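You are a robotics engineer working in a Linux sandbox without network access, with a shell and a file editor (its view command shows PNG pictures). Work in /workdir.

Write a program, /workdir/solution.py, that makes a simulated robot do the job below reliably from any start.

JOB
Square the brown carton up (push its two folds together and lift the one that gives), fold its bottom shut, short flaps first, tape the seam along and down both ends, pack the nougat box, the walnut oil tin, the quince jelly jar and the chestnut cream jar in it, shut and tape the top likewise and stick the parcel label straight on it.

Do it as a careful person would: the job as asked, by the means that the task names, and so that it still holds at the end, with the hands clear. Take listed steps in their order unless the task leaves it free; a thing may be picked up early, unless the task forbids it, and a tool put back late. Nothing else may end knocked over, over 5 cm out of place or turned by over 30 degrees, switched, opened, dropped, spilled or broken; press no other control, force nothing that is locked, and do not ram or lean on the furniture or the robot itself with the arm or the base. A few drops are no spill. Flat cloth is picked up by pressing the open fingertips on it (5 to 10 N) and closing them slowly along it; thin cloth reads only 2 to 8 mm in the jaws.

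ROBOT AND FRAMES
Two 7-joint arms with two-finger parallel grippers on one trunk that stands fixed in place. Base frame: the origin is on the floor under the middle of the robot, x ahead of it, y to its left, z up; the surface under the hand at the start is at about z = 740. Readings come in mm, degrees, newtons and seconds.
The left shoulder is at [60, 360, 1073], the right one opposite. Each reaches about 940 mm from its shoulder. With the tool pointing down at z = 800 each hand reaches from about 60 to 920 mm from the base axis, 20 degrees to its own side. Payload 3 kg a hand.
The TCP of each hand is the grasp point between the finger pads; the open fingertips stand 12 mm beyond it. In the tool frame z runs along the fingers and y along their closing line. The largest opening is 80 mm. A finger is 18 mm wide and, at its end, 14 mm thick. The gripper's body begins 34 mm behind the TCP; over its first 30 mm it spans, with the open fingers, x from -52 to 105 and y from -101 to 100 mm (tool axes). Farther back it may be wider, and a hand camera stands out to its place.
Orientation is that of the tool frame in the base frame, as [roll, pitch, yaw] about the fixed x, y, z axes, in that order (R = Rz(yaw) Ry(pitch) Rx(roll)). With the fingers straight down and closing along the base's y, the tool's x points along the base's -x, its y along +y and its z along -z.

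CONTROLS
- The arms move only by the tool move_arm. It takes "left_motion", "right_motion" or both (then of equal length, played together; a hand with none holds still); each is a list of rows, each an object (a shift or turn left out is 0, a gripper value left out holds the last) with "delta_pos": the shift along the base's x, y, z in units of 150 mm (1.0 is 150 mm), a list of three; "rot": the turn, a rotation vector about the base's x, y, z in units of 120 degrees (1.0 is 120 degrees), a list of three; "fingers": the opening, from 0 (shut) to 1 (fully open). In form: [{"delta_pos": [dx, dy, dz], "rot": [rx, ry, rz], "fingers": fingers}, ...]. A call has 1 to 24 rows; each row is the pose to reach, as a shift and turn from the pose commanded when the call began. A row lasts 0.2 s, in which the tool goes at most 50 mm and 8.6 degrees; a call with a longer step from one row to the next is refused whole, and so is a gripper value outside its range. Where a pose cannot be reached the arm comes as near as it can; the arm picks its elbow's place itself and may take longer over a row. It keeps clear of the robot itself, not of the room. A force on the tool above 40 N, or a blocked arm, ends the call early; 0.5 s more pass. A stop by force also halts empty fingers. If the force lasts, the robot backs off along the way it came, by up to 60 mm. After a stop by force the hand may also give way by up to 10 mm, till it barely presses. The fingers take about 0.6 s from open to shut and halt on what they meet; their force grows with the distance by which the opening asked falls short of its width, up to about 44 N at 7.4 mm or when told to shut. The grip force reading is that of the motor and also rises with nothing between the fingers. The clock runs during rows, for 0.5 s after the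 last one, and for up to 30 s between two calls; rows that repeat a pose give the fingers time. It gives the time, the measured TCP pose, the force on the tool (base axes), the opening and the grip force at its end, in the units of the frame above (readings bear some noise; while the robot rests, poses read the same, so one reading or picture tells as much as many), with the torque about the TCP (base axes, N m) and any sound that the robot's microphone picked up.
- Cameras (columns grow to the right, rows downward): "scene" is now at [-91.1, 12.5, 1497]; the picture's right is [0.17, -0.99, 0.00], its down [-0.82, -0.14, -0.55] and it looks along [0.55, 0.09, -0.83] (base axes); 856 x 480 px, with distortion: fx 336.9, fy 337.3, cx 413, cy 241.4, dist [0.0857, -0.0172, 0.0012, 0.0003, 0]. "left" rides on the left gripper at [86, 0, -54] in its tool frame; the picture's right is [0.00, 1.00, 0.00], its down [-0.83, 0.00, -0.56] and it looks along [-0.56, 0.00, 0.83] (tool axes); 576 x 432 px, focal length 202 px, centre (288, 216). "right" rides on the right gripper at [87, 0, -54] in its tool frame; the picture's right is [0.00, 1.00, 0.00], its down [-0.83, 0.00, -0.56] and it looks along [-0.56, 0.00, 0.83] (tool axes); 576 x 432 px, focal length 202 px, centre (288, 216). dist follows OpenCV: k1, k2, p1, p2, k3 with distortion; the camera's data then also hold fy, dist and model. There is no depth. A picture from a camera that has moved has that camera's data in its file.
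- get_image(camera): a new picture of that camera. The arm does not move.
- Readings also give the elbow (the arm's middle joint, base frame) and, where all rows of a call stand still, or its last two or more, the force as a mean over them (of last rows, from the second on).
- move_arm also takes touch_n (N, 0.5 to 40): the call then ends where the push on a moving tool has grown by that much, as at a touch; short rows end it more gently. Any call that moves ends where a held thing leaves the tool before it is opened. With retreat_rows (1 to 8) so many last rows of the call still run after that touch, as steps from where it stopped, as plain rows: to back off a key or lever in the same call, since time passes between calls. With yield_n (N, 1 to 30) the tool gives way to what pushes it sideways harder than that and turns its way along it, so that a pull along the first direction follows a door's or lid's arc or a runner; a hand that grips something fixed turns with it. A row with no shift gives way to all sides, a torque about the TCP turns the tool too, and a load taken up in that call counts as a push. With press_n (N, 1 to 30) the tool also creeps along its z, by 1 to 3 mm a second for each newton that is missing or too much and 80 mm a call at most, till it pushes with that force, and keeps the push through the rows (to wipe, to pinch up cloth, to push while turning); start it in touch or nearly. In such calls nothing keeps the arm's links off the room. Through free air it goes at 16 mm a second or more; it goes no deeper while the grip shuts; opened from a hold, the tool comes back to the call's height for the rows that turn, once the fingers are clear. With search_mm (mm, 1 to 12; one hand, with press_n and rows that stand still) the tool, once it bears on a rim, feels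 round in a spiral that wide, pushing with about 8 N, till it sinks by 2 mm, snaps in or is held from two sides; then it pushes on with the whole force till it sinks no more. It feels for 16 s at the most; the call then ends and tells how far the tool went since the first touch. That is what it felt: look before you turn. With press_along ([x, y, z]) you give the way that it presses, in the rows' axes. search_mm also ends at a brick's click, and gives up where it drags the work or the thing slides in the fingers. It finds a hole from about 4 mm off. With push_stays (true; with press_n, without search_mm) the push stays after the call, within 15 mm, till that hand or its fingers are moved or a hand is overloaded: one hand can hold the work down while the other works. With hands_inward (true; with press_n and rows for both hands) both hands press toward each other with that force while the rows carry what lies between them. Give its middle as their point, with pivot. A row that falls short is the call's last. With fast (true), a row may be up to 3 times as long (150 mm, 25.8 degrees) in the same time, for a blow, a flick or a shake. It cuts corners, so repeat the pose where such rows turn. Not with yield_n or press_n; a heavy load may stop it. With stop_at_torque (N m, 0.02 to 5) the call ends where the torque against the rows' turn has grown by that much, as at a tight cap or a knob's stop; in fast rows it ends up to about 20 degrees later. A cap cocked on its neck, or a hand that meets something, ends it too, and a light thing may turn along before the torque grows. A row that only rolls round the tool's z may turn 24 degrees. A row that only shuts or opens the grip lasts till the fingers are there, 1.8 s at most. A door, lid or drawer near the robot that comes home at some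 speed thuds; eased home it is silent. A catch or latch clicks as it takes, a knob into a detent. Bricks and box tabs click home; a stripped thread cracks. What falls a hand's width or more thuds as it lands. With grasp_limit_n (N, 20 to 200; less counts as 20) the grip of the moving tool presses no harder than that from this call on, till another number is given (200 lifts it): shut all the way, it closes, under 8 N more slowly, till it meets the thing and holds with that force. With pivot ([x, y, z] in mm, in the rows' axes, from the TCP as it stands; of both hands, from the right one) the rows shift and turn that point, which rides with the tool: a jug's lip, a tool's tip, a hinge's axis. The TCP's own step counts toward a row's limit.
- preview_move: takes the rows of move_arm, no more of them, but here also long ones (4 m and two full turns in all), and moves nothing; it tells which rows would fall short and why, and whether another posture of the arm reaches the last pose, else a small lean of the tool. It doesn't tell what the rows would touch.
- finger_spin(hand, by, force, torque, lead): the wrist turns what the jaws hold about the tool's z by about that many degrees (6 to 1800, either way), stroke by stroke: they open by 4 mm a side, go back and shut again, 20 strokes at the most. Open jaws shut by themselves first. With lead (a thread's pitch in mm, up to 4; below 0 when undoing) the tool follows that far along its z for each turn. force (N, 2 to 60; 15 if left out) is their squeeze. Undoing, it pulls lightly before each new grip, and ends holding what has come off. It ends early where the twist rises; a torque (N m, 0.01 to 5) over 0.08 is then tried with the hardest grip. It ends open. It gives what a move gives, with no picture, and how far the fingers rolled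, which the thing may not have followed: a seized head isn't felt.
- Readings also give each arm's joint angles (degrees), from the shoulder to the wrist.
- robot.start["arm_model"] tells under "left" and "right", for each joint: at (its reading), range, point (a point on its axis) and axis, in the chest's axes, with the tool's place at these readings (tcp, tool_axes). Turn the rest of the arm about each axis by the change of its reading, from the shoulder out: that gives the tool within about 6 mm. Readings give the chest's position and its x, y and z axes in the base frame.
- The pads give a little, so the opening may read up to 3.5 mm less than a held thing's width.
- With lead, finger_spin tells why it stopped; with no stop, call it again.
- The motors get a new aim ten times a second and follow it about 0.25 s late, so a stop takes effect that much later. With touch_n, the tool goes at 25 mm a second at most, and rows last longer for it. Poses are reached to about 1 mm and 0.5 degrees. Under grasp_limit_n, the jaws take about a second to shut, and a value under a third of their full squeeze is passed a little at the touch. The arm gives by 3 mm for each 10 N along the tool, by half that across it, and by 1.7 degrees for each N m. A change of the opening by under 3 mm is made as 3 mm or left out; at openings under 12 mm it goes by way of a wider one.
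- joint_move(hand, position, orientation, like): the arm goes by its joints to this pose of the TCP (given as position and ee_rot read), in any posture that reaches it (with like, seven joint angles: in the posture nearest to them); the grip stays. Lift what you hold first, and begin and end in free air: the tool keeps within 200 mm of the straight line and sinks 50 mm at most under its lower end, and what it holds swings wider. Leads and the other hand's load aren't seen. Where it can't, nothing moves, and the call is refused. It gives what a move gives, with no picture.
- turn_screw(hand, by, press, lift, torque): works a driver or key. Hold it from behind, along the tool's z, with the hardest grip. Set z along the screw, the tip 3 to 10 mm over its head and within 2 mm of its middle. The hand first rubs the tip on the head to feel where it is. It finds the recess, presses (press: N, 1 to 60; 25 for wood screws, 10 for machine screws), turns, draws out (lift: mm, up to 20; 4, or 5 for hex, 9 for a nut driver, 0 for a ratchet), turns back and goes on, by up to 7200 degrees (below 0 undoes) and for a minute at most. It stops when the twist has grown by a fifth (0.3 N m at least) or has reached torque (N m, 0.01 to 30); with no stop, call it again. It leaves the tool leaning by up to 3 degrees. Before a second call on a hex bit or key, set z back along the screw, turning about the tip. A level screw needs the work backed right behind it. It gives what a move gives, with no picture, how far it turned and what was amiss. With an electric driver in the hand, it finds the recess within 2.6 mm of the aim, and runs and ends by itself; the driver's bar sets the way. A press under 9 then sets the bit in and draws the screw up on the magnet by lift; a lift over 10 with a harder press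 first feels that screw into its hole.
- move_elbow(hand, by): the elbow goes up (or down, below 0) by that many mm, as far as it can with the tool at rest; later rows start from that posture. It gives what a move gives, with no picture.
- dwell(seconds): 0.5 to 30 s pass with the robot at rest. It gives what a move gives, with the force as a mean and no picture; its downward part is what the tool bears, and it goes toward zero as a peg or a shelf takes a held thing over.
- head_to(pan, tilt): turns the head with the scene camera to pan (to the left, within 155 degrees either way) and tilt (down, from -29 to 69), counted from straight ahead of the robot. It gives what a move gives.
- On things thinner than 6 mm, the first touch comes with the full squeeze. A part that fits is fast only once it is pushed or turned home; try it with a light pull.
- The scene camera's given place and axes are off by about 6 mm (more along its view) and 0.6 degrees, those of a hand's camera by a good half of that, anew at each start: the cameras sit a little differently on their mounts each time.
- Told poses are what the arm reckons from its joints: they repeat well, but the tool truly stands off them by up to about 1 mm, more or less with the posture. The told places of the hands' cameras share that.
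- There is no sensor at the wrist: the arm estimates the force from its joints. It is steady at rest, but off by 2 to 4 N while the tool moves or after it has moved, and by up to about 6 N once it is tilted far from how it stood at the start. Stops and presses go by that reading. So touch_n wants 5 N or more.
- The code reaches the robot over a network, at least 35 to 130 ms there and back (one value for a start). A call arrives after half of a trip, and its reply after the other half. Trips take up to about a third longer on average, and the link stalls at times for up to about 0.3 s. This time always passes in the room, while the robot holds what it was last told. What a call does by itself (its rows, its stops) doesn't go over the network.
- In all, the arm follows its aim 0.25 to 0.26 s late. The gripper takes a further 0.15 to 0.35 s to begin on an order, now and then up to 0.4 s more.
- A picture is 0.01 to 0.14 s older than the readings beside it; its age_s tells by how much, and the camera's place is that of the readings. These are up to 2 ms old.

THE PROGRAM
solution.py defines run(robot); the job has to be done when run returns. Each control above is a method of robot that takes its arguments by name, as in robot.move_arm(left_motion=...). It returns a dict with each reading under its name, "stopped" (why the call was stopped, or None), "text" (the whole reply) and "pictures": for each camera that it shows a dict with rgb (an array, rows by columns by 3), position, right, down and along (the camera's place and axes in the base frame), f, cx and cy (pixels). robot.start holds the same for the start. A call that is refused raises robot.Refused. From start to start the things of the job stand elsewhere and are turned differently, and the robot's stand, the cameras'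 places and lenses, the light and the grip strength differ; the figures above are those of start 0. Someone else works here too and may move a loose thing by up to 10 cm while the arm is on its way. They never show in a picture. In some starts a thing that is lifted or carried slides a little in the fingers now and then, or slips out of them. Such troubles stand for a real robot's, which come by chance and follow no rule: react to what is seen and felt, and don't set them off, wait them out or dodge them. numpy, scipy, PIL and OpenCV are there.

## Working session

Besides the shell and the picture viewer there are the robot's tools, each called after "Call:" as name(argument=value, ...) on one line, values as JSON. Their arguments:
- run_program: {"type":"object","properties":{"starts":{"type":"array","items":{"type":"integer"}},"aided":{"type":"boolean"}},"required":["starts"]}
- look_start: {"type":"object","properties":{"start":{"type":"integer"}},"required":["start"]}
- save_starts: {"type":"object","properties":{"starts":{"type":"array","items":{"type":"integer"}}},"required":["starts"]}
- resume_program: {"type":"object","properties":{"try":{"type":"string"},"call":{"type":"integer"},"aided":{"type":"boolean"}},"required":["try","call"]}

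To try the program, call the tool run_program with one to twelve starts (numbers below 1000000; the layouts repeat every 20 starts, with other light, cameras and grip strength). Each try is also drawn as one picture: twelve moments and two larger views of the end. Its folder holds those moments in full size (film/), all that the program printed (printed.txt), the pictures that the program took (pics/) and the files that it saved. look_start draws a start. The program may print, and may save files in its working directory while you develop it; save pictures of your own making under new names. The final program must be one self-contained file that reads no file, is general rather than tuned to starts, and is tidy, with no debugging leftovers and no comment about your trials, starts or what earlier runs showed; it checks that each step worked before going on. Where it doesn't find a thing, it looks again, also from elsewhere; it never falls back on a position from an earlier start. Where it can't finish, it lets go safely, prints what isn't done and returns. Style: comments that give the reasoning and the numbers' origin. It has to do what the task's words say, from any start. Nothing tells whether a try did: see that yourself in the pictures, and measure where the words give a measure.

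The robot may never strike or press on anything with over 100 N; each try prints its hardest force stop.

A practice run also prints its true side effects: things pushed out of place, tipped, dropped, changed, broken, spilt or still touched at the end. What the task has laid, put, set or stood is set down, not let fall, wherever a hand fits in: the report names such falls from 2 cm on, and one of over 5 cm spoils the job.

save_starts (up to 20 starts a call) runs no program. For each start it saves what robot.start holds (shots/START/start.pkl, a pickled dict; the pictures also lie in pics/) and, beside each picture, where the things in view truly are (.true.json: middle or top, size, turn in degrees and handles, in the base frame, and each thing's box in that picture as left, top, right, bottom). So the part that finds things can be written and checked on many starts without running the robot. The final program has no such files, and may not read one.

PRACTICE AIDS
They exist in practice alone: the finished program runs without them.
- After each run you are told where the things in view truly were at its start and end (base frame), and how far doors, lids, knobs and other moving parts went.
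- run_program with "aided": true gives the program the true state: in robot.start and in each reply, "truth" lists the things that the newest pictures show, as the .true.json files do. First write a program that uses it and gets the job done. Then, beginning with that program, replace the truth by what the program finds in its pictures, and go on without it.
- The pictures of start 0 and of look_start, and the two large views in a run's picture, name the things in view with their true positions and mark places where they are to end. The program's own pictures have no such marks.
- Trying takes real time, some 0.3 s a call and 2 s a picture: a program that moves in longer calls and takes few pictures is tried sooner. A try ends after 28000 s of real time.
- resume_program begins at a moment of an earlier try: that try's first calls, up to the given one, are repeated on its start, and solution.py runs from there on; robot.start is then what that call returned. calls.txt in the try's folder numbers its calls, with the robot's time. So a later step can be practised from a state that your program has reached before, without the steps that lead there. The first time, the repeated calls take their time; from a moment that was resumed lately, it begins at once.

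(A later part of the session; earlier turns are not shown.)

```bash
cd /workdir && wc -l src/*.py && cat dev/final && cat dev/rs && cat src/e_run.py
```

```text
   470 src/a_motion.py
   221 src/b_sight.py
   319 src/c_things.py
  1038 src/d_job.py
    13 src/e_run.py
  2061 total
#!/usr/bin/env python3
# builds the clean solution.py
import glob,re,os
os.chdir('/workdir')
s=''.join(open(f).read() for f in sorted(glob.glob('src/[a-e]_*.py')))
s=re.sub(r'(?m)^ *(note|tr|gun_truth|good_truth|label_truth|gun_note)\(.*\n','',s)
open('solution.py','w').write(s); compile(s,'solution.py','exec')
print(len(s.split('\n')),'lines; long:',[i+1 for i,l in enumerate(s.split('\n')) if len(l)>120])
#!/usr/bin/env python3
# rs [TRYDIR STEP] [until=K] : builds the development solution.py, optionally resuming from a checkpoint
import sys,glob,pickle,base64,os
os.chdir('/workdir')
s=''.join(open(f).read() for f in sorted(glob.glob('src/[a-d]_*.py'))+['dev/aid.py'])
a=[x for x in sys.argv[1:] if '=' not in x]
for x in sys.argv[1:]:
    if '=' in x: s+='\n%s=%s\n'%(x.split("=")[0].upper(),x.split("=",1)[1])
if a:
    d=sorted(glob.glob('runs/%s*'%a[0]))[0]; raw=open(f'{d}/ck_{a[1]}.pkl','rb').read()
    s+='\nRESUME=%r\n'%base64.b64encode(raw); print(os.path.basename(d),'call',pickle.loads(raw)['n'])
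open('solution.py','w').write(s); compile(s,'solution.py','exec')


def run(robot):
    job = Job(robot)
    steps = job.steps()
    try:
        while steps:
            steps[0][1]()
            del steps[0]
    except Trouble as trouble:
        print(f'Stopped: {trouble}. Not done: ' + '; '.join(what for what, _ in steps) + '.')
    finally:
        job.tidy_up()
```

```bash
cd /workdir && cat src/a_motion.py
```

```text
"""Makes up a carton, packs it, tapes it shut and labels it.

The flat carton is dragged to a free place, squared up and stood on its top flaps. Its bottom, now uppermost, is
folded and taped; it is turned over, packed, folded and taped again, and labelled. After each action the cameras
look at the carton anew, and the next action is chosen from what they see, so a failed one is simply repeated.
Lengths are in mm and angles in degrees, in the robot's base frame unless said otherwise.
"""
from collections import namedtuple
from contextlib import contextmanager, suppress
from itertools import chain, islice, product

import cv2
import numpy as np
from scipy.spatial.transform import Rotation

X, Y, Z = np.eye(3)
HANDS = ('left', 'right')
TABLE = 740.0                    # height of the table top
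CLEAR = 1130.0                   # a hand travels at this height: over the open carton (995) and the leaflet (1005)


class Trouble(Exception):
    """A step did not go as planned."""


class Cramped(Trouble):
    """A step was not begun, for want of room or reach."""


# ---------------------------------------------------------------------------------------------------- geometry
# A pose is a pair (position in mm, rotation matrix) in the base frame.

def vec(*values):
    return np.array(values, float)


def unit(v):
    return np.asarray(v, float) / np.linalg.norm(v)


def turn(axis, degrees):
    return Rotation.from_rotvec(unit(axis) * np.radians(degrees)).as_matrix()


def sind(degrees):
    return np.sin(np.radians(degrees))


def cosd(degrees):
    return np.cos(np.radians(degrees))


def frame(z, x):
    """The rotation with this z axis whose x axis is as near to x as can be."""
    z = unit(z)
    x = unit(x - z * (x @ z))
    return np.column_stack([x, np.cross(z, x), z])


def leaning(camera, towards=X, degrees=0):
    """Fingers down with the camera on the given side, then the wrist tipped towards a direction."""
    return turn(np.cross(Z, towards), degrees) @ frame(-Z, camera)


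def place(point, R, spot=(0, 0, 12)):
    """The pose that puts a spot of the hand (tool axes; by default the fingertips' end) on a point."""
    return point - R @ vec(*spot), R


def compose(outer, inner):
    return outer[0] + outer[1] @ inner[0], outer[1] @ inner[1]


def inverse(pose):
    return -pose[1].T @ pose[0], pose[1].T


def shifted(pose, by):
    return pose[0] + by, pose[1]


def at_height(pose, z):
    return vec(*pose[0][:2], z), pose[1]


def between(a, b, share):
    twist = Rotation.from_matrix(b[1] @ a[1].T).as_rotvec()
    return a[0] + share * (b[0] - a[0]), Rotation.from_rotvec(share * twist).as_matrix() @ a[1]


def subdivide(starts, ways, step, swing):
    """Cuts the hands' ways (equally long lists of poses) into rows of at most step mm and swing degrees."""
    rows, last = {hand: [] for hand in ways}, dict(starts)
    for poses in zip(*ways.values()):
        count = 1
        for hand, pose in zip(ways, poses):
            angle = np.degrees(Rotation.from_matrix(pose[1] @ last[hand][1].T).magnitude())
            count = max(count, np.linalg.norm(pose[0] - last[hand][0]) / step, angle / swing)
        count = int(np.ceil(count))
        for hand, pose in zip(ways, poses):
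            rows[hand] += [between(last[hand], pose, k / count) for k in range(1, count + 1)]
            last[hand] = pose
    return rows


def heading(degrees):
    return vec(cosd(degrees), sind(degrees), 0)


def bearing(v):
    return np.degrees(np.arctan2(v[1], v[0]))


def wrap(degrees, period=360):
    return (degrees + period / 2) % period - period / 2


def distance(a, b):
    return np.linalg.norm(a - b)


def level(point, z=TABLE):
    return vec(point[0], point[1], z)


class Block:
    """A box, given by its middle, its axes (columns) and its size along them."""

    def __init__(self, centre, size, axes=np.eye(3)):
        self.centre, self.axes, self.half = vec(*centre), axes, vec(*size) / 2
        self.foot, self.yaw, self.stance = None, 0, 0

    def put(self, foot, yaw, stance=0):
        """This box, given in a thing's own axes, with that thing standing on the table."""
        block = Block(turn(Z, yaw) @ self.centre + level(foot), 2 * self.half, turn(Z, yaw) @ self.axes)
        block.foot, block.yaw, block.stance = level(foot), yaw, stance
        return block

    def distance(self, points):
        over = np.abs((points - self.centre) @ self.axes) - self.half
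        return np.linalg.norm(np.maximum(over, 0), axis=-1) + np.minimum(over.max(-1), 0)

    def points(self, spacing=np.inf):
        """A grid of points that fills the box; by default its corners."""
        steps = [np.linspace(-h, h, int(2 * h / spacing) + 2) for h in self.half]
        return np.stack(np.meshgrid(*steps, indexing='ij'), -1).reshape(-1, 3) @ self.axes.T + self.centre


def hand_points(opening, spacing=12):
    """The hand's shape in tool axes: fingers, body, the block at its back, the camera and its stalk."""
    parts = [((0, side * (opening / 2 + 7), -11), (18, 14, 46)) for side in (-1, 1)]
    parts += [((0, 0, -70), (40, 202, 72)), ((-36, 0, -63), (32, 60, 36)), ((88, 0, -63), (34, 44, 26)),
              ((45, 0, -75), (50, 20, 20))]
    return np.vstack([Block(centre, size).points(spacing) for centre, size in parts])


def tip(R, opening=0, towards=-Z):
    """The spot at the fingers' end (18 by 14 mm each) that sticks out most in a direction."""
    d = R.T @ towards
    return vec(9, 14 + opening / 2, 0) * np.sign(d) * (np.abs(d) > 0.05) + Z * 12


# ------------------------------------------------------------------------------------------------------ motion

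class Arm:
    """Kinematics of one arm, for many postures at once."""

    # Balls along the links, as (joint whose point starts the link, joint that ends it, radius); 7 is the TCP.
    LINKS = ((0, 2, 70), (3, 4, 62), (4, 6, 55), (6, 7, 45))

    def __init__(self, start, hand, things):
        model, chest = start['arm_model'][hand], vec(*start['chest position'])
        self.at, self.limits = np.radians(model['at']), np.radians(model['range'])
        self.points, self.tcp = np.array(model['point']) + chest, np.array(model['tcp']) + chest
        self.axes = np.array([unit(axis) for axis in model['axis']])
        self.tool, self.things = np.array(model['tool_axes']).T, things
        self.crosses = [np.cross(np.eye(3), axis) for axis in self.axes]
        self.refused = []                                   # postures from which the robot would not go on

    def forward(self, q):
        """Joint points followed by the TCP, joint axes and tool rotation for each posture."""
        R, t = np.tile(np.eye(3), (len(q), 1, 1)), np.zeros((len(q), 3))
        points, axes = [], []
        for point, axis, K, angle in zip(self.points, self.axes, self.crosses, (q - self.at).T[..., None, None]):
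            points.append(R @ point + t)
            axes.append(R @ axis)
            R = R @ (np.eye(3) + np.sin(angle) * K + (1 - np.cos(angle)) * (K @ K))
            t = points[-1] - R @ point
        return np.stack(points + [R @ self.tcp + t], 1), np.stack(axes, 1), R @ self.tool

    @staticmethod
    def jacobian(points, axes):
        """Each joint's effect on the tool, with 300 mm counted as one radian."""
        return np.concatenate([np.cross(axes, points[:, 7:] - points[:, :7]) / 300, axes], 2)

    def solve(self, q, pose, rounds):
        """Least joint motion to a pose, which is how the arm itself follows rows. Gives the miss in mm too."""
        for _ in range(rounds + 1):
            points, axes, tool = self.forward(q)
            twist = Rotation.from_matrix(pose[1] @ tool.transpose(0, 2, 1)).as_rotvec()
            error = np.c_[(pose[0] - points[:, 7]) / 300, twist]
            J = self.jacobian(points, axes)
            step = (J @ np.linalg.solve(J.transpose(0, 2, 1) @ J + 1e-4 * np.eye(6), error[..., None]))[..., 0]
            step *= np.minimum(1, 0.4 / (np.abs(step).max(1, keepdims=True) + 1e-9))
            q = np.clip(q + step, *self.limits.T)
        return q, 300 * np.linalg.norm(error, axis=1)

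    def balls(self, q):
        """Centres and radii of balls that cover the links and the hand's body."""
        points, _, tool = self.forward(q)
        centres = [points[:, a] + s * (points[:, b] - points[:, a]) * (0.65 if b == 7 else 1)
                   for a, b, _ in self.LINKS for s in (0, 0.25, 0.5, 0.75, 1)]
        centres += [points[:, 7] + tool @ vec(0, y, -65) for y in (-70, -35, 35, 70)]
        return np.stack(centres, 1), np.r_[np.repeat([r for _, _, r in self.LINKS], 5), [34] * 4]

    def obstacle(self, q):
        """The arm in these postures, as the other arm's obstacle."""
        centres, radii = self.balls(q)
        return [(balls, radii) for balls in centres]

    def ease(self, q, other):
        """How comfortable postures are: in degrees from the nearest joint limit, and in room (3 mm count as one)."""
        margin = np.degrees(np.minimum(q - self.limits[:, 0], self.limits[:, 1] - q))
        lean, roll, elbow = np.degrees(q[:, 1:4].T)         # the elbow stays on top; at 27 degrees it is stretched
        margin[:, 1:4] = np.minimum(margin[:, 1:4] + (0, 0, 3), np.c_[lean + 80, 115 - np.abs(roll), (elbow - 33) / 2])
        margin = np.column_stack([margin] + [np.degrees(np.abs(q - bad).max(1)) - 8 for bad in self.refused])
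        agility = np.linalg.svd(self.jacobian(*self.forward(q)[:2]), compute_uv=False)[:, -1]      # 0 where singular
        centres, radii = self.balls(q)
        base = self.points[0]
        column = np.linalg.norm(centres[:, 8:] - np.minimum(base, base + Z * (centres[:, 8:, 2:] - base[2])), axis=2)
        room = [(column - radii[8:] - 75).min(1),                       # the arm's own base
                (centres[:, :9, 2] - radii[:9]).min(1) - 900,           # elbow and forearm stay high
                (centres[:, 9:16, 2] - radii[9:16]).min(1) - TABLE - 20]
        room += [(thing.distance(centres[:, :14]) - radii[:14]).min(1) for thing in self.things.values()]
        if other is not None:                               # hand against hand is settled by each step's design
            gaps = np.linalg.norm(centres[:, :, None] - other[0], axis=3) - radii[:, None] - other[1]
            room += [gaps[:, :16].min((1, 2)), gaps[:, :, :16].min((1, 2))]
        return np.minimum(margin.min(1), 120 * agility - 4), np.min(room, 0) / 3

    def follow(self, q, rows, others):
        """The least ease (in joints, in room) of each start posture along the rows, and the postures on the way."""
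        joints, room, trail = np.full(len(q), np.inf), np.full(len(q), np.inf), []
        for pose, other in zip(rows, others):
            before = q
            q, miss = self.solve(q, pose, 2)
            jump = np.degrees(np.abs(q - before).max(1))    # large near a singular posture
            margin, gap = self.ease(q, other)
            joints, room = np.minimum.reduce([joints, margin, 40 - 20 * miss, 55 - jump]), np.minimum(room, gap)
            trail.append(q)
        return joints, room, np.stack(trail, 1)

    def postures(self, pose, now):
        """Many different postures that reach a pose."""
        seeds = np.random.default_rng(0).uniform(*self.limits.T, (200, 7))
        seeds[:, :3] *= (0.6, 0.7, 0.7)                     # the arm stays turned to the front, elbow on top
        q, miss = self.solve(np.vstack([now, seeds]), pose, 25)
        q = q[(miss < 0.5) & (np.abs(q[:, 2]) < 1.9)]
        return q[np.unique(np.round(q / 0.2), axis=0, return_index=True)[1]]

    def within(self, pose, reach=740):
        """The pose, drawn in so that the wrist (207 mm behind the TCP) is no farther than that from the shoulder."""
        out = pose[0] - 207 * pose[1][:, 2] - self.points[0]
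        excess = np.linalg.norm(out[:2]) - np.sqrt(reach ** 2 - out[2] ** 2)
        return shifted(pose, -unit(level(out, 0)) * max(0, excess))

    def hover(self, pose):
        """The pose at travelling height over a pose."""
        return self.within(at_height(pose, max(CLEAR, pose[0][2])))


class Rig:
    """Both arms, moved by absolute poses."""

    def __init__(self, robot):
        self.robot, self.reply = robot, robot.start
        self.things = {}                                    # name: Block, for all that stands on the table
        self.arms = {hand: Arm(robot.start, hand, self.things) for hand in HANDS}
        self.aim = {hand: self.pose(hand) for hand in HANDS}          # rows count from the commanded pose

    def pose(self, hand):
        angles = self.reply[hand + '_ee_rot']
        return vec(*self.reply[hand + '_position']), Rotation.from_euler('xyz', angles, degrees=True).as_matrix()

    def force(self, hand):
        return vec(*self.reply[hand + '_ft_force'])

    def width(self, hand):
        return self.reply[hand + '_gripper_width']

    def squeeze(self, hand):
        return self.reply[hand + '_grasp_force']

    def joints(self, hand):
        return np.radians([self.reply[hand + '_joint angles']])

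    def call(self, control, **arguments):
        """Calls a control that moves; gives the reason why it ended early, if it did."""
        try:
            self.reply = getattr(self.robot, control)(**arguments)
        except self.robot.Refused as why:
            note('  refused', str(why)[:150])
            raise Cramped(str(why)) from why
        lines = self.reply['text'].split('\n')
        return self.reply['stopped'] or next((line for line in lines if 'out of reach' in line), None)

    def move(self, step=45, swing=8, wary=False, **ways):
        """Moves one or both hands through poses (left=, right=: a pose or a list) at step mm per 0.2 s.

        A wary move ends at a touch of 15 N, which is well above the force reading's error.
        """
        rows = subdivide(self.aim, {hand: way if isinstance(way, list) else [way] for hand, way in ways.items()},
                         step, swing)
        for first in range(0, len(next(iter(rows.values()))), 24):
            stop = self.call('move_arm', **({'touch_n': 15} if wary else {}), **{hand + '_motion': [
                {'delta_pos': list((p - self.aim[hand][0]) / 150),
                 'rot': list(Rotation.from_matrix(R @ self.aim[hand][1].T).as_rotvec(degrees=True) / 120)}
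                for p, R in poses[first:first + 24]] for hand, poses in rows.items()})
            for hand, poses in rows.items():
                self.aim[hand] = self.pose(hand) if stop else poses[first:first + 24][-1]
                if stop and f'{hand} hand out of reach' in stop:
                    self.arms[hand].refused.append(self.joints(hand))
            if stop:
                raise Trouble(stop)

    def slide(self, hand, by, step=45):
        self.move(step, **{hand: shifted(self.aim[hand], by)})

    def grip(self, hand, opening, newtons=200):
        self.call('move_arm', grasp_limit_n=newtons, **{hand + '_motion': [{'fingers': opening / 80}]})
        return self.width(hand)

    def feel(self, hand, direction, newtons, farthest, stride=1.5):
        """Creeps on until the push has grown by so much; gives the way gone, or None if nothing was met.

        The force reading is only steady at rest, so the hand stops after each stride.
        """
        self.slide(hand, direction * stride)
        rest = self.force(hand)
        for gone in np.arange(2 * stride, farthest + 0.1, stride):
            self.slide(hand, direction * stride)
            if (rest - self.force(hand)) @ direction >= newtons:
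                return gone
        return None

    def room(self, way, shape, but=None, also=()):
        """The least distance between a shape (points in tool axes) on a way and the things on the table."""
        points = np.vstack([shape @ R.T + p for p, R in subdivide({0: way[0]}, {0: way}, 20, 10)[0]])
        blocks = [thing for name, thing in self.things.items() if name != but] + list(also)
        return min((block.distance(points).min() for block in blocks), default=np.inf)

    def rise(self, *hands):
        """Up to the travelling height: straight up at first, then away from joint limits and the other arm."""
        def ease(way):
            joints, _, trail = arm.follow(self.joints(hand), way, [None] * len(way))
            return min(6, joints[0], 6 + arm.ease(trail[:, -1], self.standing_by(hand, 1)[0])[1][0])

        for hand in hands:
            arm, low = self.arms[hand], self.aim[hand]
            if low[0][2] < CLEAR - 5:
                free, R = arm.within(at_height(low, max(low[0][2], 940)), 790), low[1]
                turns = [R, frame(-Z, R[:, 0] + 1e-3 * X)] + [turn(Z, angle) @ R for angle in (25, -25, 60, -60)]
                ends = [arm.hover((low[0] + aside, end))
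                        for aside in (0, X * 100, Y * 200 * np.sign(arm.points[0, 1])) for end in turns]
                self.move(**{hand: max((subdivide(self.aim, {hand: [free, end]}, 45, 8)[hand] for end in ends), key=ease)})

    def plan(self, hand, rows, others, loaded=False):
        """Ways to begin these rows, best first, as (ease, rows that lead there or None, postures on the way)."""
        arm, now = self.arms[hand], self.joints(hand)
        q = arm.postures(rows[0], now)
        leads = [None] * len(q)
        up = arm.hover(self.aim[hand])
        middle = between(up, rows[0], 0.5)
        for via in (middle, (middle[0], turn(Z, 180) @ middle[1])):       # the wrist may turn either way round
            lead = subdivide(self.aim, {hand: [up, via, rows[0]]}, 60, 12)[hand]
            joints, room, trail = arm.follow(now, lead, [others[0]] * len(lead))
            if min(joints[0], room[0]) > 0:
                q, leads = np.vstack([q, trail[:, -1]]), leads + [[via, rows[0]]]
        if not len(q):
            return []
        joints, room, trail = arm.follow(q, rows, others)
        ease = np.minimum(joints, room)
        awkward = np.abs(q[:, 2]) + np.abs(q[:, 4]) / 2      # the elbow or wrist is turned out to the side
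        by_rows = np.array([lead is not None for lead in leads])          # gentler on a load than a joint move
        score = (np.minimum(joints, 20) + np.minimum(room, 12) - 4 * awkward - np.abs(q - now).sum(1) / 2
                 + by_rows * (12 if loaded else 1))
        return [(ease[k], leads[k], trail[k]) for k in np.argsort(-score) if ease[k] > 0]

    def rows_for(self, ways):
        """The ways from the travelling height on, cut into rows for planning."""
        ways = {hand: [self.arms[hand].hover(way[0])] + way for hand, way in ways.items()}
        return subdivide({hand: way[0] for hand, way in ways.items()}, ways, 60, 12)

    def standing_by(self, hand, count):
        """The other arm as it stands, as an obstacle for so many rows."""
        partner = HANDS[hand == 'left']
        return self.arms[partner].obstacle(self.joints(partner)) * count

    def choices(self, rows, loaded=False):
        """Each hand's plans for its rows, best first. Of two, the right arm chooses one that suits the left too."""
        hand = max(rows)
        plans = self.plan(hand, rows[hand], self.standing_by(hand, len(rows[hand])), loaded)
        if len(rows) == 1 or not plans:
            return {hand: plans}
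        pairs = []
        for plan in plans[:8]:
            left = self.plan('left', rows['left'], self.arms['right'].obstacle(plan[2]))
            pairs.append((min(plan[0], left[0][0] if left else 0), [plan], left))
            if pairs[-1][0] > 5:
                break
        _, right, left = max(pairs, key=lambda pair: pair[0])
        return {'right': right + plans, 'left': left}

    def ease(self, **ways):
        """How well the hands can follow these ways; 0 if they can't."""
        return min(plans[0][0] if plans else 0 for plans in self.choices(self.rows_for(ways)).values())

    def prepare(self, fingers=None, loaded=False, but=None, **ways):
        """Brings the hands over the start of their ways, in postures from which the whole ways can be followed.

        They must keep clear of all things but the one named.
        """
        self.rise(*ways)
        rows = self.rows_for(ways)
        choices = self.choices(rows, loaded)
        for hand, plans in choices.items():
            note('  plan', hand, *[(round(e), lead is not None, np.degrees(t[0]).round()) for e, lead, t in plans[:1]])
            if not plans:
                raise Cramped(f'the {hand} arm has no posture for this step')
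            if self.room(rows[hand], hand_points(self.width(hand) if fingers is None else fingers), but) < 0:
                raise Cramped(f'something is in the way of the {hand} hand')
        for hand, plans in choices.items():
            self.bring(hand, rows[hand][0], plans, loaded)
            if fingers is not None and abs(self.width(hand) - fingers) > 1:
                self.grip(hand, fingers)

    def bring(self, hand, pose, plans, loaded):
        """Takes a hand to a pose by the first of these plans that the robot accepts."""
        for _, lead, trail in plans[:4] + [plan for plan in plans if plan[1]]:
            if lead:
                return self.move(step=25 if loaded else 45, **{hand: lead})
            if self.swing_to(hand, pose, trail[0]):
                return None
        arm = self.arms[hand]                               # from the posture of rest the joints find their way
        self.swing_to(hand, PARKED[hand], arm.solve(arm.at[None], PARKED[hand], 25)[0][0])
        if not any(self.swing_to(hand, pose, trail[0]) for _, _, trail in plans[:6]):
            raise Trouble(f'the {hand} arm finds no way to this step')

    def swing_to(self, hand, pose, q):
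        """By the joints to a posture; False if the robot knows no way there."""
        angles = Rotation.from_matrix(pose[1]).as_euler('xyz', degrees=True)
        try:
            stop = self.call('joint_move', hand=hand, position=list(pose[0]), orientation=list(angles),
                             like=list(np.degrees(q)))
        except Cramped:
            return False
        self.aim[hand] = self.pose(hand) if stop else pose
        if stop:
            raise Trouble(stop)
        return True

    def park(self, *hands):
        """Out of the way of the other arm and of the head's view."""
        self.rise(*hands)
        for hand in hands:
            if np.linalg.norm(self.aim[hand][0] - PARKED[hand][0]) > 5:
                self.prepare(**{hand: [PARKED[hand]]})


PARKED = {'left': (vec(390, 560, CLEAR), leaning(-X)), 'right': (vec(390, -620, CLEAR), leaning(-X))}
```

```bash
cd /workdir && cat src/b_sight.py
```

```text
# ------------------------------------------------------------------------------------------------------- sight
# A thing is found by its outline: its shape is a list of convex parts (arrays of corners), its colour a box in
# (log red/green, log blue/green, log green), counted from the table's colour so that light and cast drop out.
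# The last number says how far from the box a colour still counts in part.

ANY = (-9, 9)
COLOURS = {
    'table': [((-0.08, 0.06), (-0.08, 0.1), (-0.45, 0.3), 0.2)],
    'card': [((0.25, 0.45), (-0.65, -0.3), ANY, 0.36), ((0.4, 0.62), (-1.4, -0.6), ANY, 0.36)],     # bare or taped
    'tape': [((0.4, 0.85), (-1.4, -0.55), ANY, 0.3)],
    'red': [((0.9, 2.5), (-0.6, 0.2), ANY, 0.7)],
    'red lid': [((0.9, 2.5), (-0.6, 0.2), (-1.1, 9), 0.7), ((0.3, 0.9), (-0.12, 0.2), (-0.3, 9), 0.2)],  # or glare
    'yellow': [((0.12, 0.32), (-1.1, -0.55), (-0.1, 9), 0.4)],
    'green': [((-0.9, -0.18), (-1.3, -0.35), ANY, 0.35)],
    'warm': [((0.1, 2.5), (-2, -0.15), ANY, 0.2)],          # jam, lids, the tin's cap and the goods' own labels
    'tin': [((-0.9, 0.2), (-1.3, -0.2), ANY, 0.2)],         # green or its label
    'paper': [((0.0, 0.2), (-0.25, 0.0), (0.4, 9), 0.35)],
    'dark': [((-0.15, 0.12), (-0.15, 0.25), (-9, -0.65), 0.4)],
}


def turned_away(pixels):
    """A part with four corners is a single face: it shows only from the side on which they run anticlockwise."""
    return len(pixels) == 4 and cv2.contourArea(np.float32(pixels), oriented=True) > 0


class View:
    """A picture, freed of distortion, with its camera."""

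    def __init__(self, name, picture, told, error):
        self.name, self.told, self.error = name, told, error
        self.focal, self.centre = vec(picture['f'], picture.get('fy', picture['f'])), vec(picture['cx'], picture['cy'])
        rgb = np.asarray(picture['rgb'], np.float32)
        if 'dist' in picture:
            lens = np.array([[self.focal[0], 0, self.centre[0]], [0, self.focal[1], self.centre[1]], [0, 0, 1]])
            rgb = cv2.undistort(rgb, lens, vec(*picture['dist']))
        self.clear = (rgb.max(2) > 0).astype(np.float32)
        logs = np.log(cv2.GaussianBlur(rgb, (0, 0), 0.7) + 4)
        self.tones = np.dstack([logs[..., 0] - logs[..., 1], logs[..., 2] - logs[..., 1], logs[..., 1]])
        self.rgb, self.masks = rgb, {}

    def camera(self, error=None):
        """The camera's place and axes, corrected by a shift (mm) and a turn (degrees) in its own axes."""
        error, (position, axes) = self.error if error is None else error, self.told
        return position + axes @ error[:3], axes @ Rotation.from_rotvec(error[3:], degrees=True).as_matrix()

    def project(self, points, error=None):
        position, axes = self.camera(error)
        seen = (points - position) @ axes
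        return seen[..., :2] / np.maximum(seen[..., 2:], 10) * self.focal + self.centre - 0.5

    def hide(self, parts):
        """Marks what lies behind these parts of the robot as unknown."""
        position, axes = self.camera()
        for part in parts:
            if ((part - position) @ axes[:, 2]).min() > 20:
                cv2.fillConvexPoly(self.clear, cv2.convexHull(np.int32(self.project(part))), 0)

    def sample(self, image, pixels):
        return cv2.remap(image, pixels.astype(np.float32), None, cv2.INTER_LINEAR)

    def table_tone(self):
        """The table is the coolest colour in the stretch that it covers wherever it stands."""
        pixels = self.project(Plan(vec(700, -100, TABLE), (200, 550), 10).points)
        tones = self.sample(self.tones, pixels)[self.sample(self.clear, pixels) > 0.99]
        tones = tones[tones[:, 2] > np.median(tones[:, 2]) - 0.4]
        warmth = tones[:, 0] - tones[:, 1]
        return np.median(tones[warmth < np.percentile(warmth, 40)], 0)

    def mask(self, colour):
        """How well each pixel fits a colour, from 0 to 1."""
        if colour not in self.masks:
            fits = []
            for *box, soft in COLOURS[colour]:
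                low, high = np.float32(box).T
                off = np.linalg.norm(self.tones - np.clip(self.tones, low, high), axis=2)
                fits.append(np.clip(1 - off / soft, 0, 1))
            self.masks[colour] = np.max(fits, 0)
        return self.masks[colour]

    def edges(self, colour, pixels, parts, reach):
        """Where the picture has a colour's edge near the outline of projected parts.

        Gives the outline's points as mixes of the parts' corners, their outward normals, and how many pixels
        out the edge lies (nan where there is none).
        """
        firsts = np.cumsum([0] + [len(part) for part in parts])
        filled, mixes, normals = np.zeros(self.clear.shape, np.uint8), [], []
        for first, last in zip(firsts, firsts[1:]):
            if turned_away(pixels[first:last]):
                continue
            hull = first + cv2.convexHull(np.float32(pixels[first:last]), returnPoints=False)[:, 0]
            cv2.fillConvexPoly(filled, np.int32(np.round(pixels[hull] * 8)), 1, shift=3)
            for a, b in zip(hull, np.roll(hull, -1)):
                side = pixels[b] - pixels[a]
                count = min(int(np.linalg.norm(side) / 3 + 0.7), 60)
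                for share in (np.arange(count) + 0.5) / max(count, 1):
                    mixes.append(np.zeros(len(pixels)))
                    mixes[-1][[a, b]] = 1 - share, share
                    normals.append(unit([side[1], -side[0]]))
        mixes, normals = np.reshape(mixes, (-1, len(pixels))), np.reshape(normals, (-1, 2))
        steps = np.arange(-reach - 2, reach + 2.1, 0.5)
        lines = (mixes @ pixels)[:, None] + normals[:, None] * steps[:, None]
        if not len(lines):
            return mixes, normals, np.zeros(0)
        outer = self.sample(filled, lines)[:, (steps >= 1.5) & (steps <= 3)].max(1) == 0
        use = outer & (self.sample(self.clear, lines).min(1) > 0.99)
        profiles = self.sample(self.mask(colour), lines)[use]
        drop = profiles[:, :-8] - profiles[:, 8:]           # over 2 pixels to either side
        slope = np.maximum(profiles[:, 3:-5] - profiles[:, 5:-3], 0)
        best = np.argmax((drop + slope) * (1 - 0.4 * np.abs(steps[4:-4]) / reach), 1)
        weights = slope ** 2 * (np.abs(np.arange(drop.shape[1]) - best[:, None]) <= 4)
        offsets = weights @ steps[4:-4] / (weights.sum(1) + 1e-9)
        return mixes[use], normals[use], np.where(drop[np.arange(len(best)), best] > 0.35, offsets, np.nan)

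    def agreement(self, colour, parts):
        """How many more pixels of this colour than of others the parts cover; doubtful ones count against."""
        filled = np.zeros(self.clear.shape, np.uint8)
        for part in parts:
            cv2.fillConvexPoly(filled, cv2.convexHull(np.int32(np.round(self.project(part) * 8))), 1, shift=3)
        return ((2 * self.mask(colour) - 1.2) * self.clear)[filled > 0].sum()


class Plan:
    """A level grid round a point, on which pictures are laid out as seen from above."""

    def __init__(self, centre, reach, cell):
        xs, ys = (np.arange(-(r // cell), r // cell + 1) * cell for r in reach)
        self.points = centre + np.stack(np.meshgrid(xs, ys, [0], indexing='ij'), -1)[:, :, 0]
        self.centre, self.cell = centre, cell

    def of(self, view, colour):
        """Where a camera sees that colour, and where it can tell at all."""
        pixels = view.project(self.points)
        clear = view.sample(view.clear, pixels)
        return view.sample(view.mask(colour), pixels) * clear, clear

    def shadow(self, view, parts):
        """The cells that parts cover as a camera sees them."""
        eye, cells = view.camera()[0], np.zeros(self.points.shape[:2], np.uint8)
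        for part in parts:
            flat = eye + (part - eye) * ((self.centre[2] - eye[2]) / np.minimum(part[:, 2:] - eye[2], -20))
            corners = (flat - self.points[0, 0])[:, 1::-1] / self.cell
            if not turned_away(corners):
                cv2.fillConvexPoly(cells, cv2.convexHull(np.int32(np.round(corners * 8))), 1, shift=3)
        return cells


def put(parts, foot, yaw):
    """Parts given in a thing's own axes, with that thing standing at a place."""
    return [part @ turn(Z, yaw).T + level(foot) for part in parts]


def box(xs, ys, zs):
    return np.stack(np.meshgrid(xs, ys, zs, indexing='ij'), -1).reshape(-1, 3).astype(float)


def drum(x, y, radius, zs):
    return np.array([vec(x, y, z) + radius * heading(a) for z in zs for a in range(0, 360, 15)])


def search(views, shape, around, reach, yaws, allowed=None):
    """The place and yaw near a point at which a shape ({colour: parts}) fits best, and how well (up to 1).

    The shape's outline is slid over the plan view: inside it the colour counts for, just outside against.
    """
    corners = np.vstack([part for parts in shape.values() for part in parts])
    size = np.linalg.norm(corners[:, :2], axis=1).max()
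    cell, height = np.clip(size / 30, 2, 5), corners[:, 2].mean()
    span = cell * ((size + np.ptp(corners[:, 2]) + 25) // cell)
    reach = cell * (np.broadcast_to(reach, 2) // cell)
    small, large, spots = (Plan(level(around, TABLE + height), r, cell) for r in
                           ((span + 0.1,) * 2, reach + span + 0.1, reach + 0.1))
    plans = {(view, colour): large.of(view, colour) for view in views for colour in shape}
    veto = 0 if allowed is None else 9 * ~allowed(spots.points)
    best = (-np.inf, None, None)
    for yaw in yaws:
        score = seen = 0
        for (view, colour), (plan, clear) in plans.items():
            inside = small.shadow(view, put(shape[colour], around, yaw))
            rim = cv2.dilate(inside, np.ones((9, 9), np.uint8)) - inside
            weights = np.float32(inside / max(inside.sum(), 1) - rim / max(rim.sum(), 1))
            score += cv2.matchTemplate(plan, weights, cv2.TM_CCORR)
            seen += cv2.matchTemplate(clear, np.abs(weights), cv2.TM_CCORR)
        score = score / np.maximum(seen / 2, len(shape)) - veto
        if score.max() > best[0]:
            best = score.max(), level(spots.points[np.unravel_index(score.argmax(), score.shape)]), yaw
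    return best[1], best[2], best[0]


def adjust(views, shape_of, start, doubt, errors_of=None, reaches=(8, 5, 3, 3)):
    """Draws a shape's outline onto the edges in the pictures by adjusting the numbers that it depends on.

    doubt says how far each number may be off. Gives the numbers and the share of the outline that was found.
    """
    def pixels_of(numbers):
        shape = shape_of(numbers)
        return shape, {(view, colour): view.project(np.vstack(parts), errors_of and errors_of(numbers, view))
                       for view in views for colour, parts in shape.items()}

    start, doubt = vec(*start), vec(*doubt)
    numbers, found = start.copy(), 0
    for reach in reaches:
        shape, pixels = pixels_of(numbers)
        nudged = [pixels_of(numbers + nudge)[1] for nudge in np.diag(doubt * 0.01)]
        slopes, offsets = [], []
        for key, corners in pixels.items():
            mixes, normals, offset = key[0].edges(key[1], corners, shape[key[1]], reach)
            slopes.append(np.array([((mixes @ (n[key] - corners)) * normals).sum(1) * 100 for n in nudged]).T)
            offsets.append(offset)
        slopes, offsets = np.vstack(slopes), np.concatenate(offsets)
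        seen, change = ~np.isnan(offsets), np.zeros(len(start))
        slopes, offsets, drift = slopes[seen], offsets[seen], (numbers - start) / doubt
        for scale in reach * vec(1, 0.5, 0.3, 0.2, 0.2):    # stray edges count less and less
            weighted = slopes.T / (1 + ((offsets - slopes @ change) / scale) ** 2) ** 2
            change = np.linalg.solve(weighted @ slopes + np.eye(len(start)), weighted @ offsets - drift)
        numbers += change * doubt
        found = np.sum(np.abs(offsets - slopes @ change) < 1.2) / max(len(seen), 12)
    return numbers, found
```

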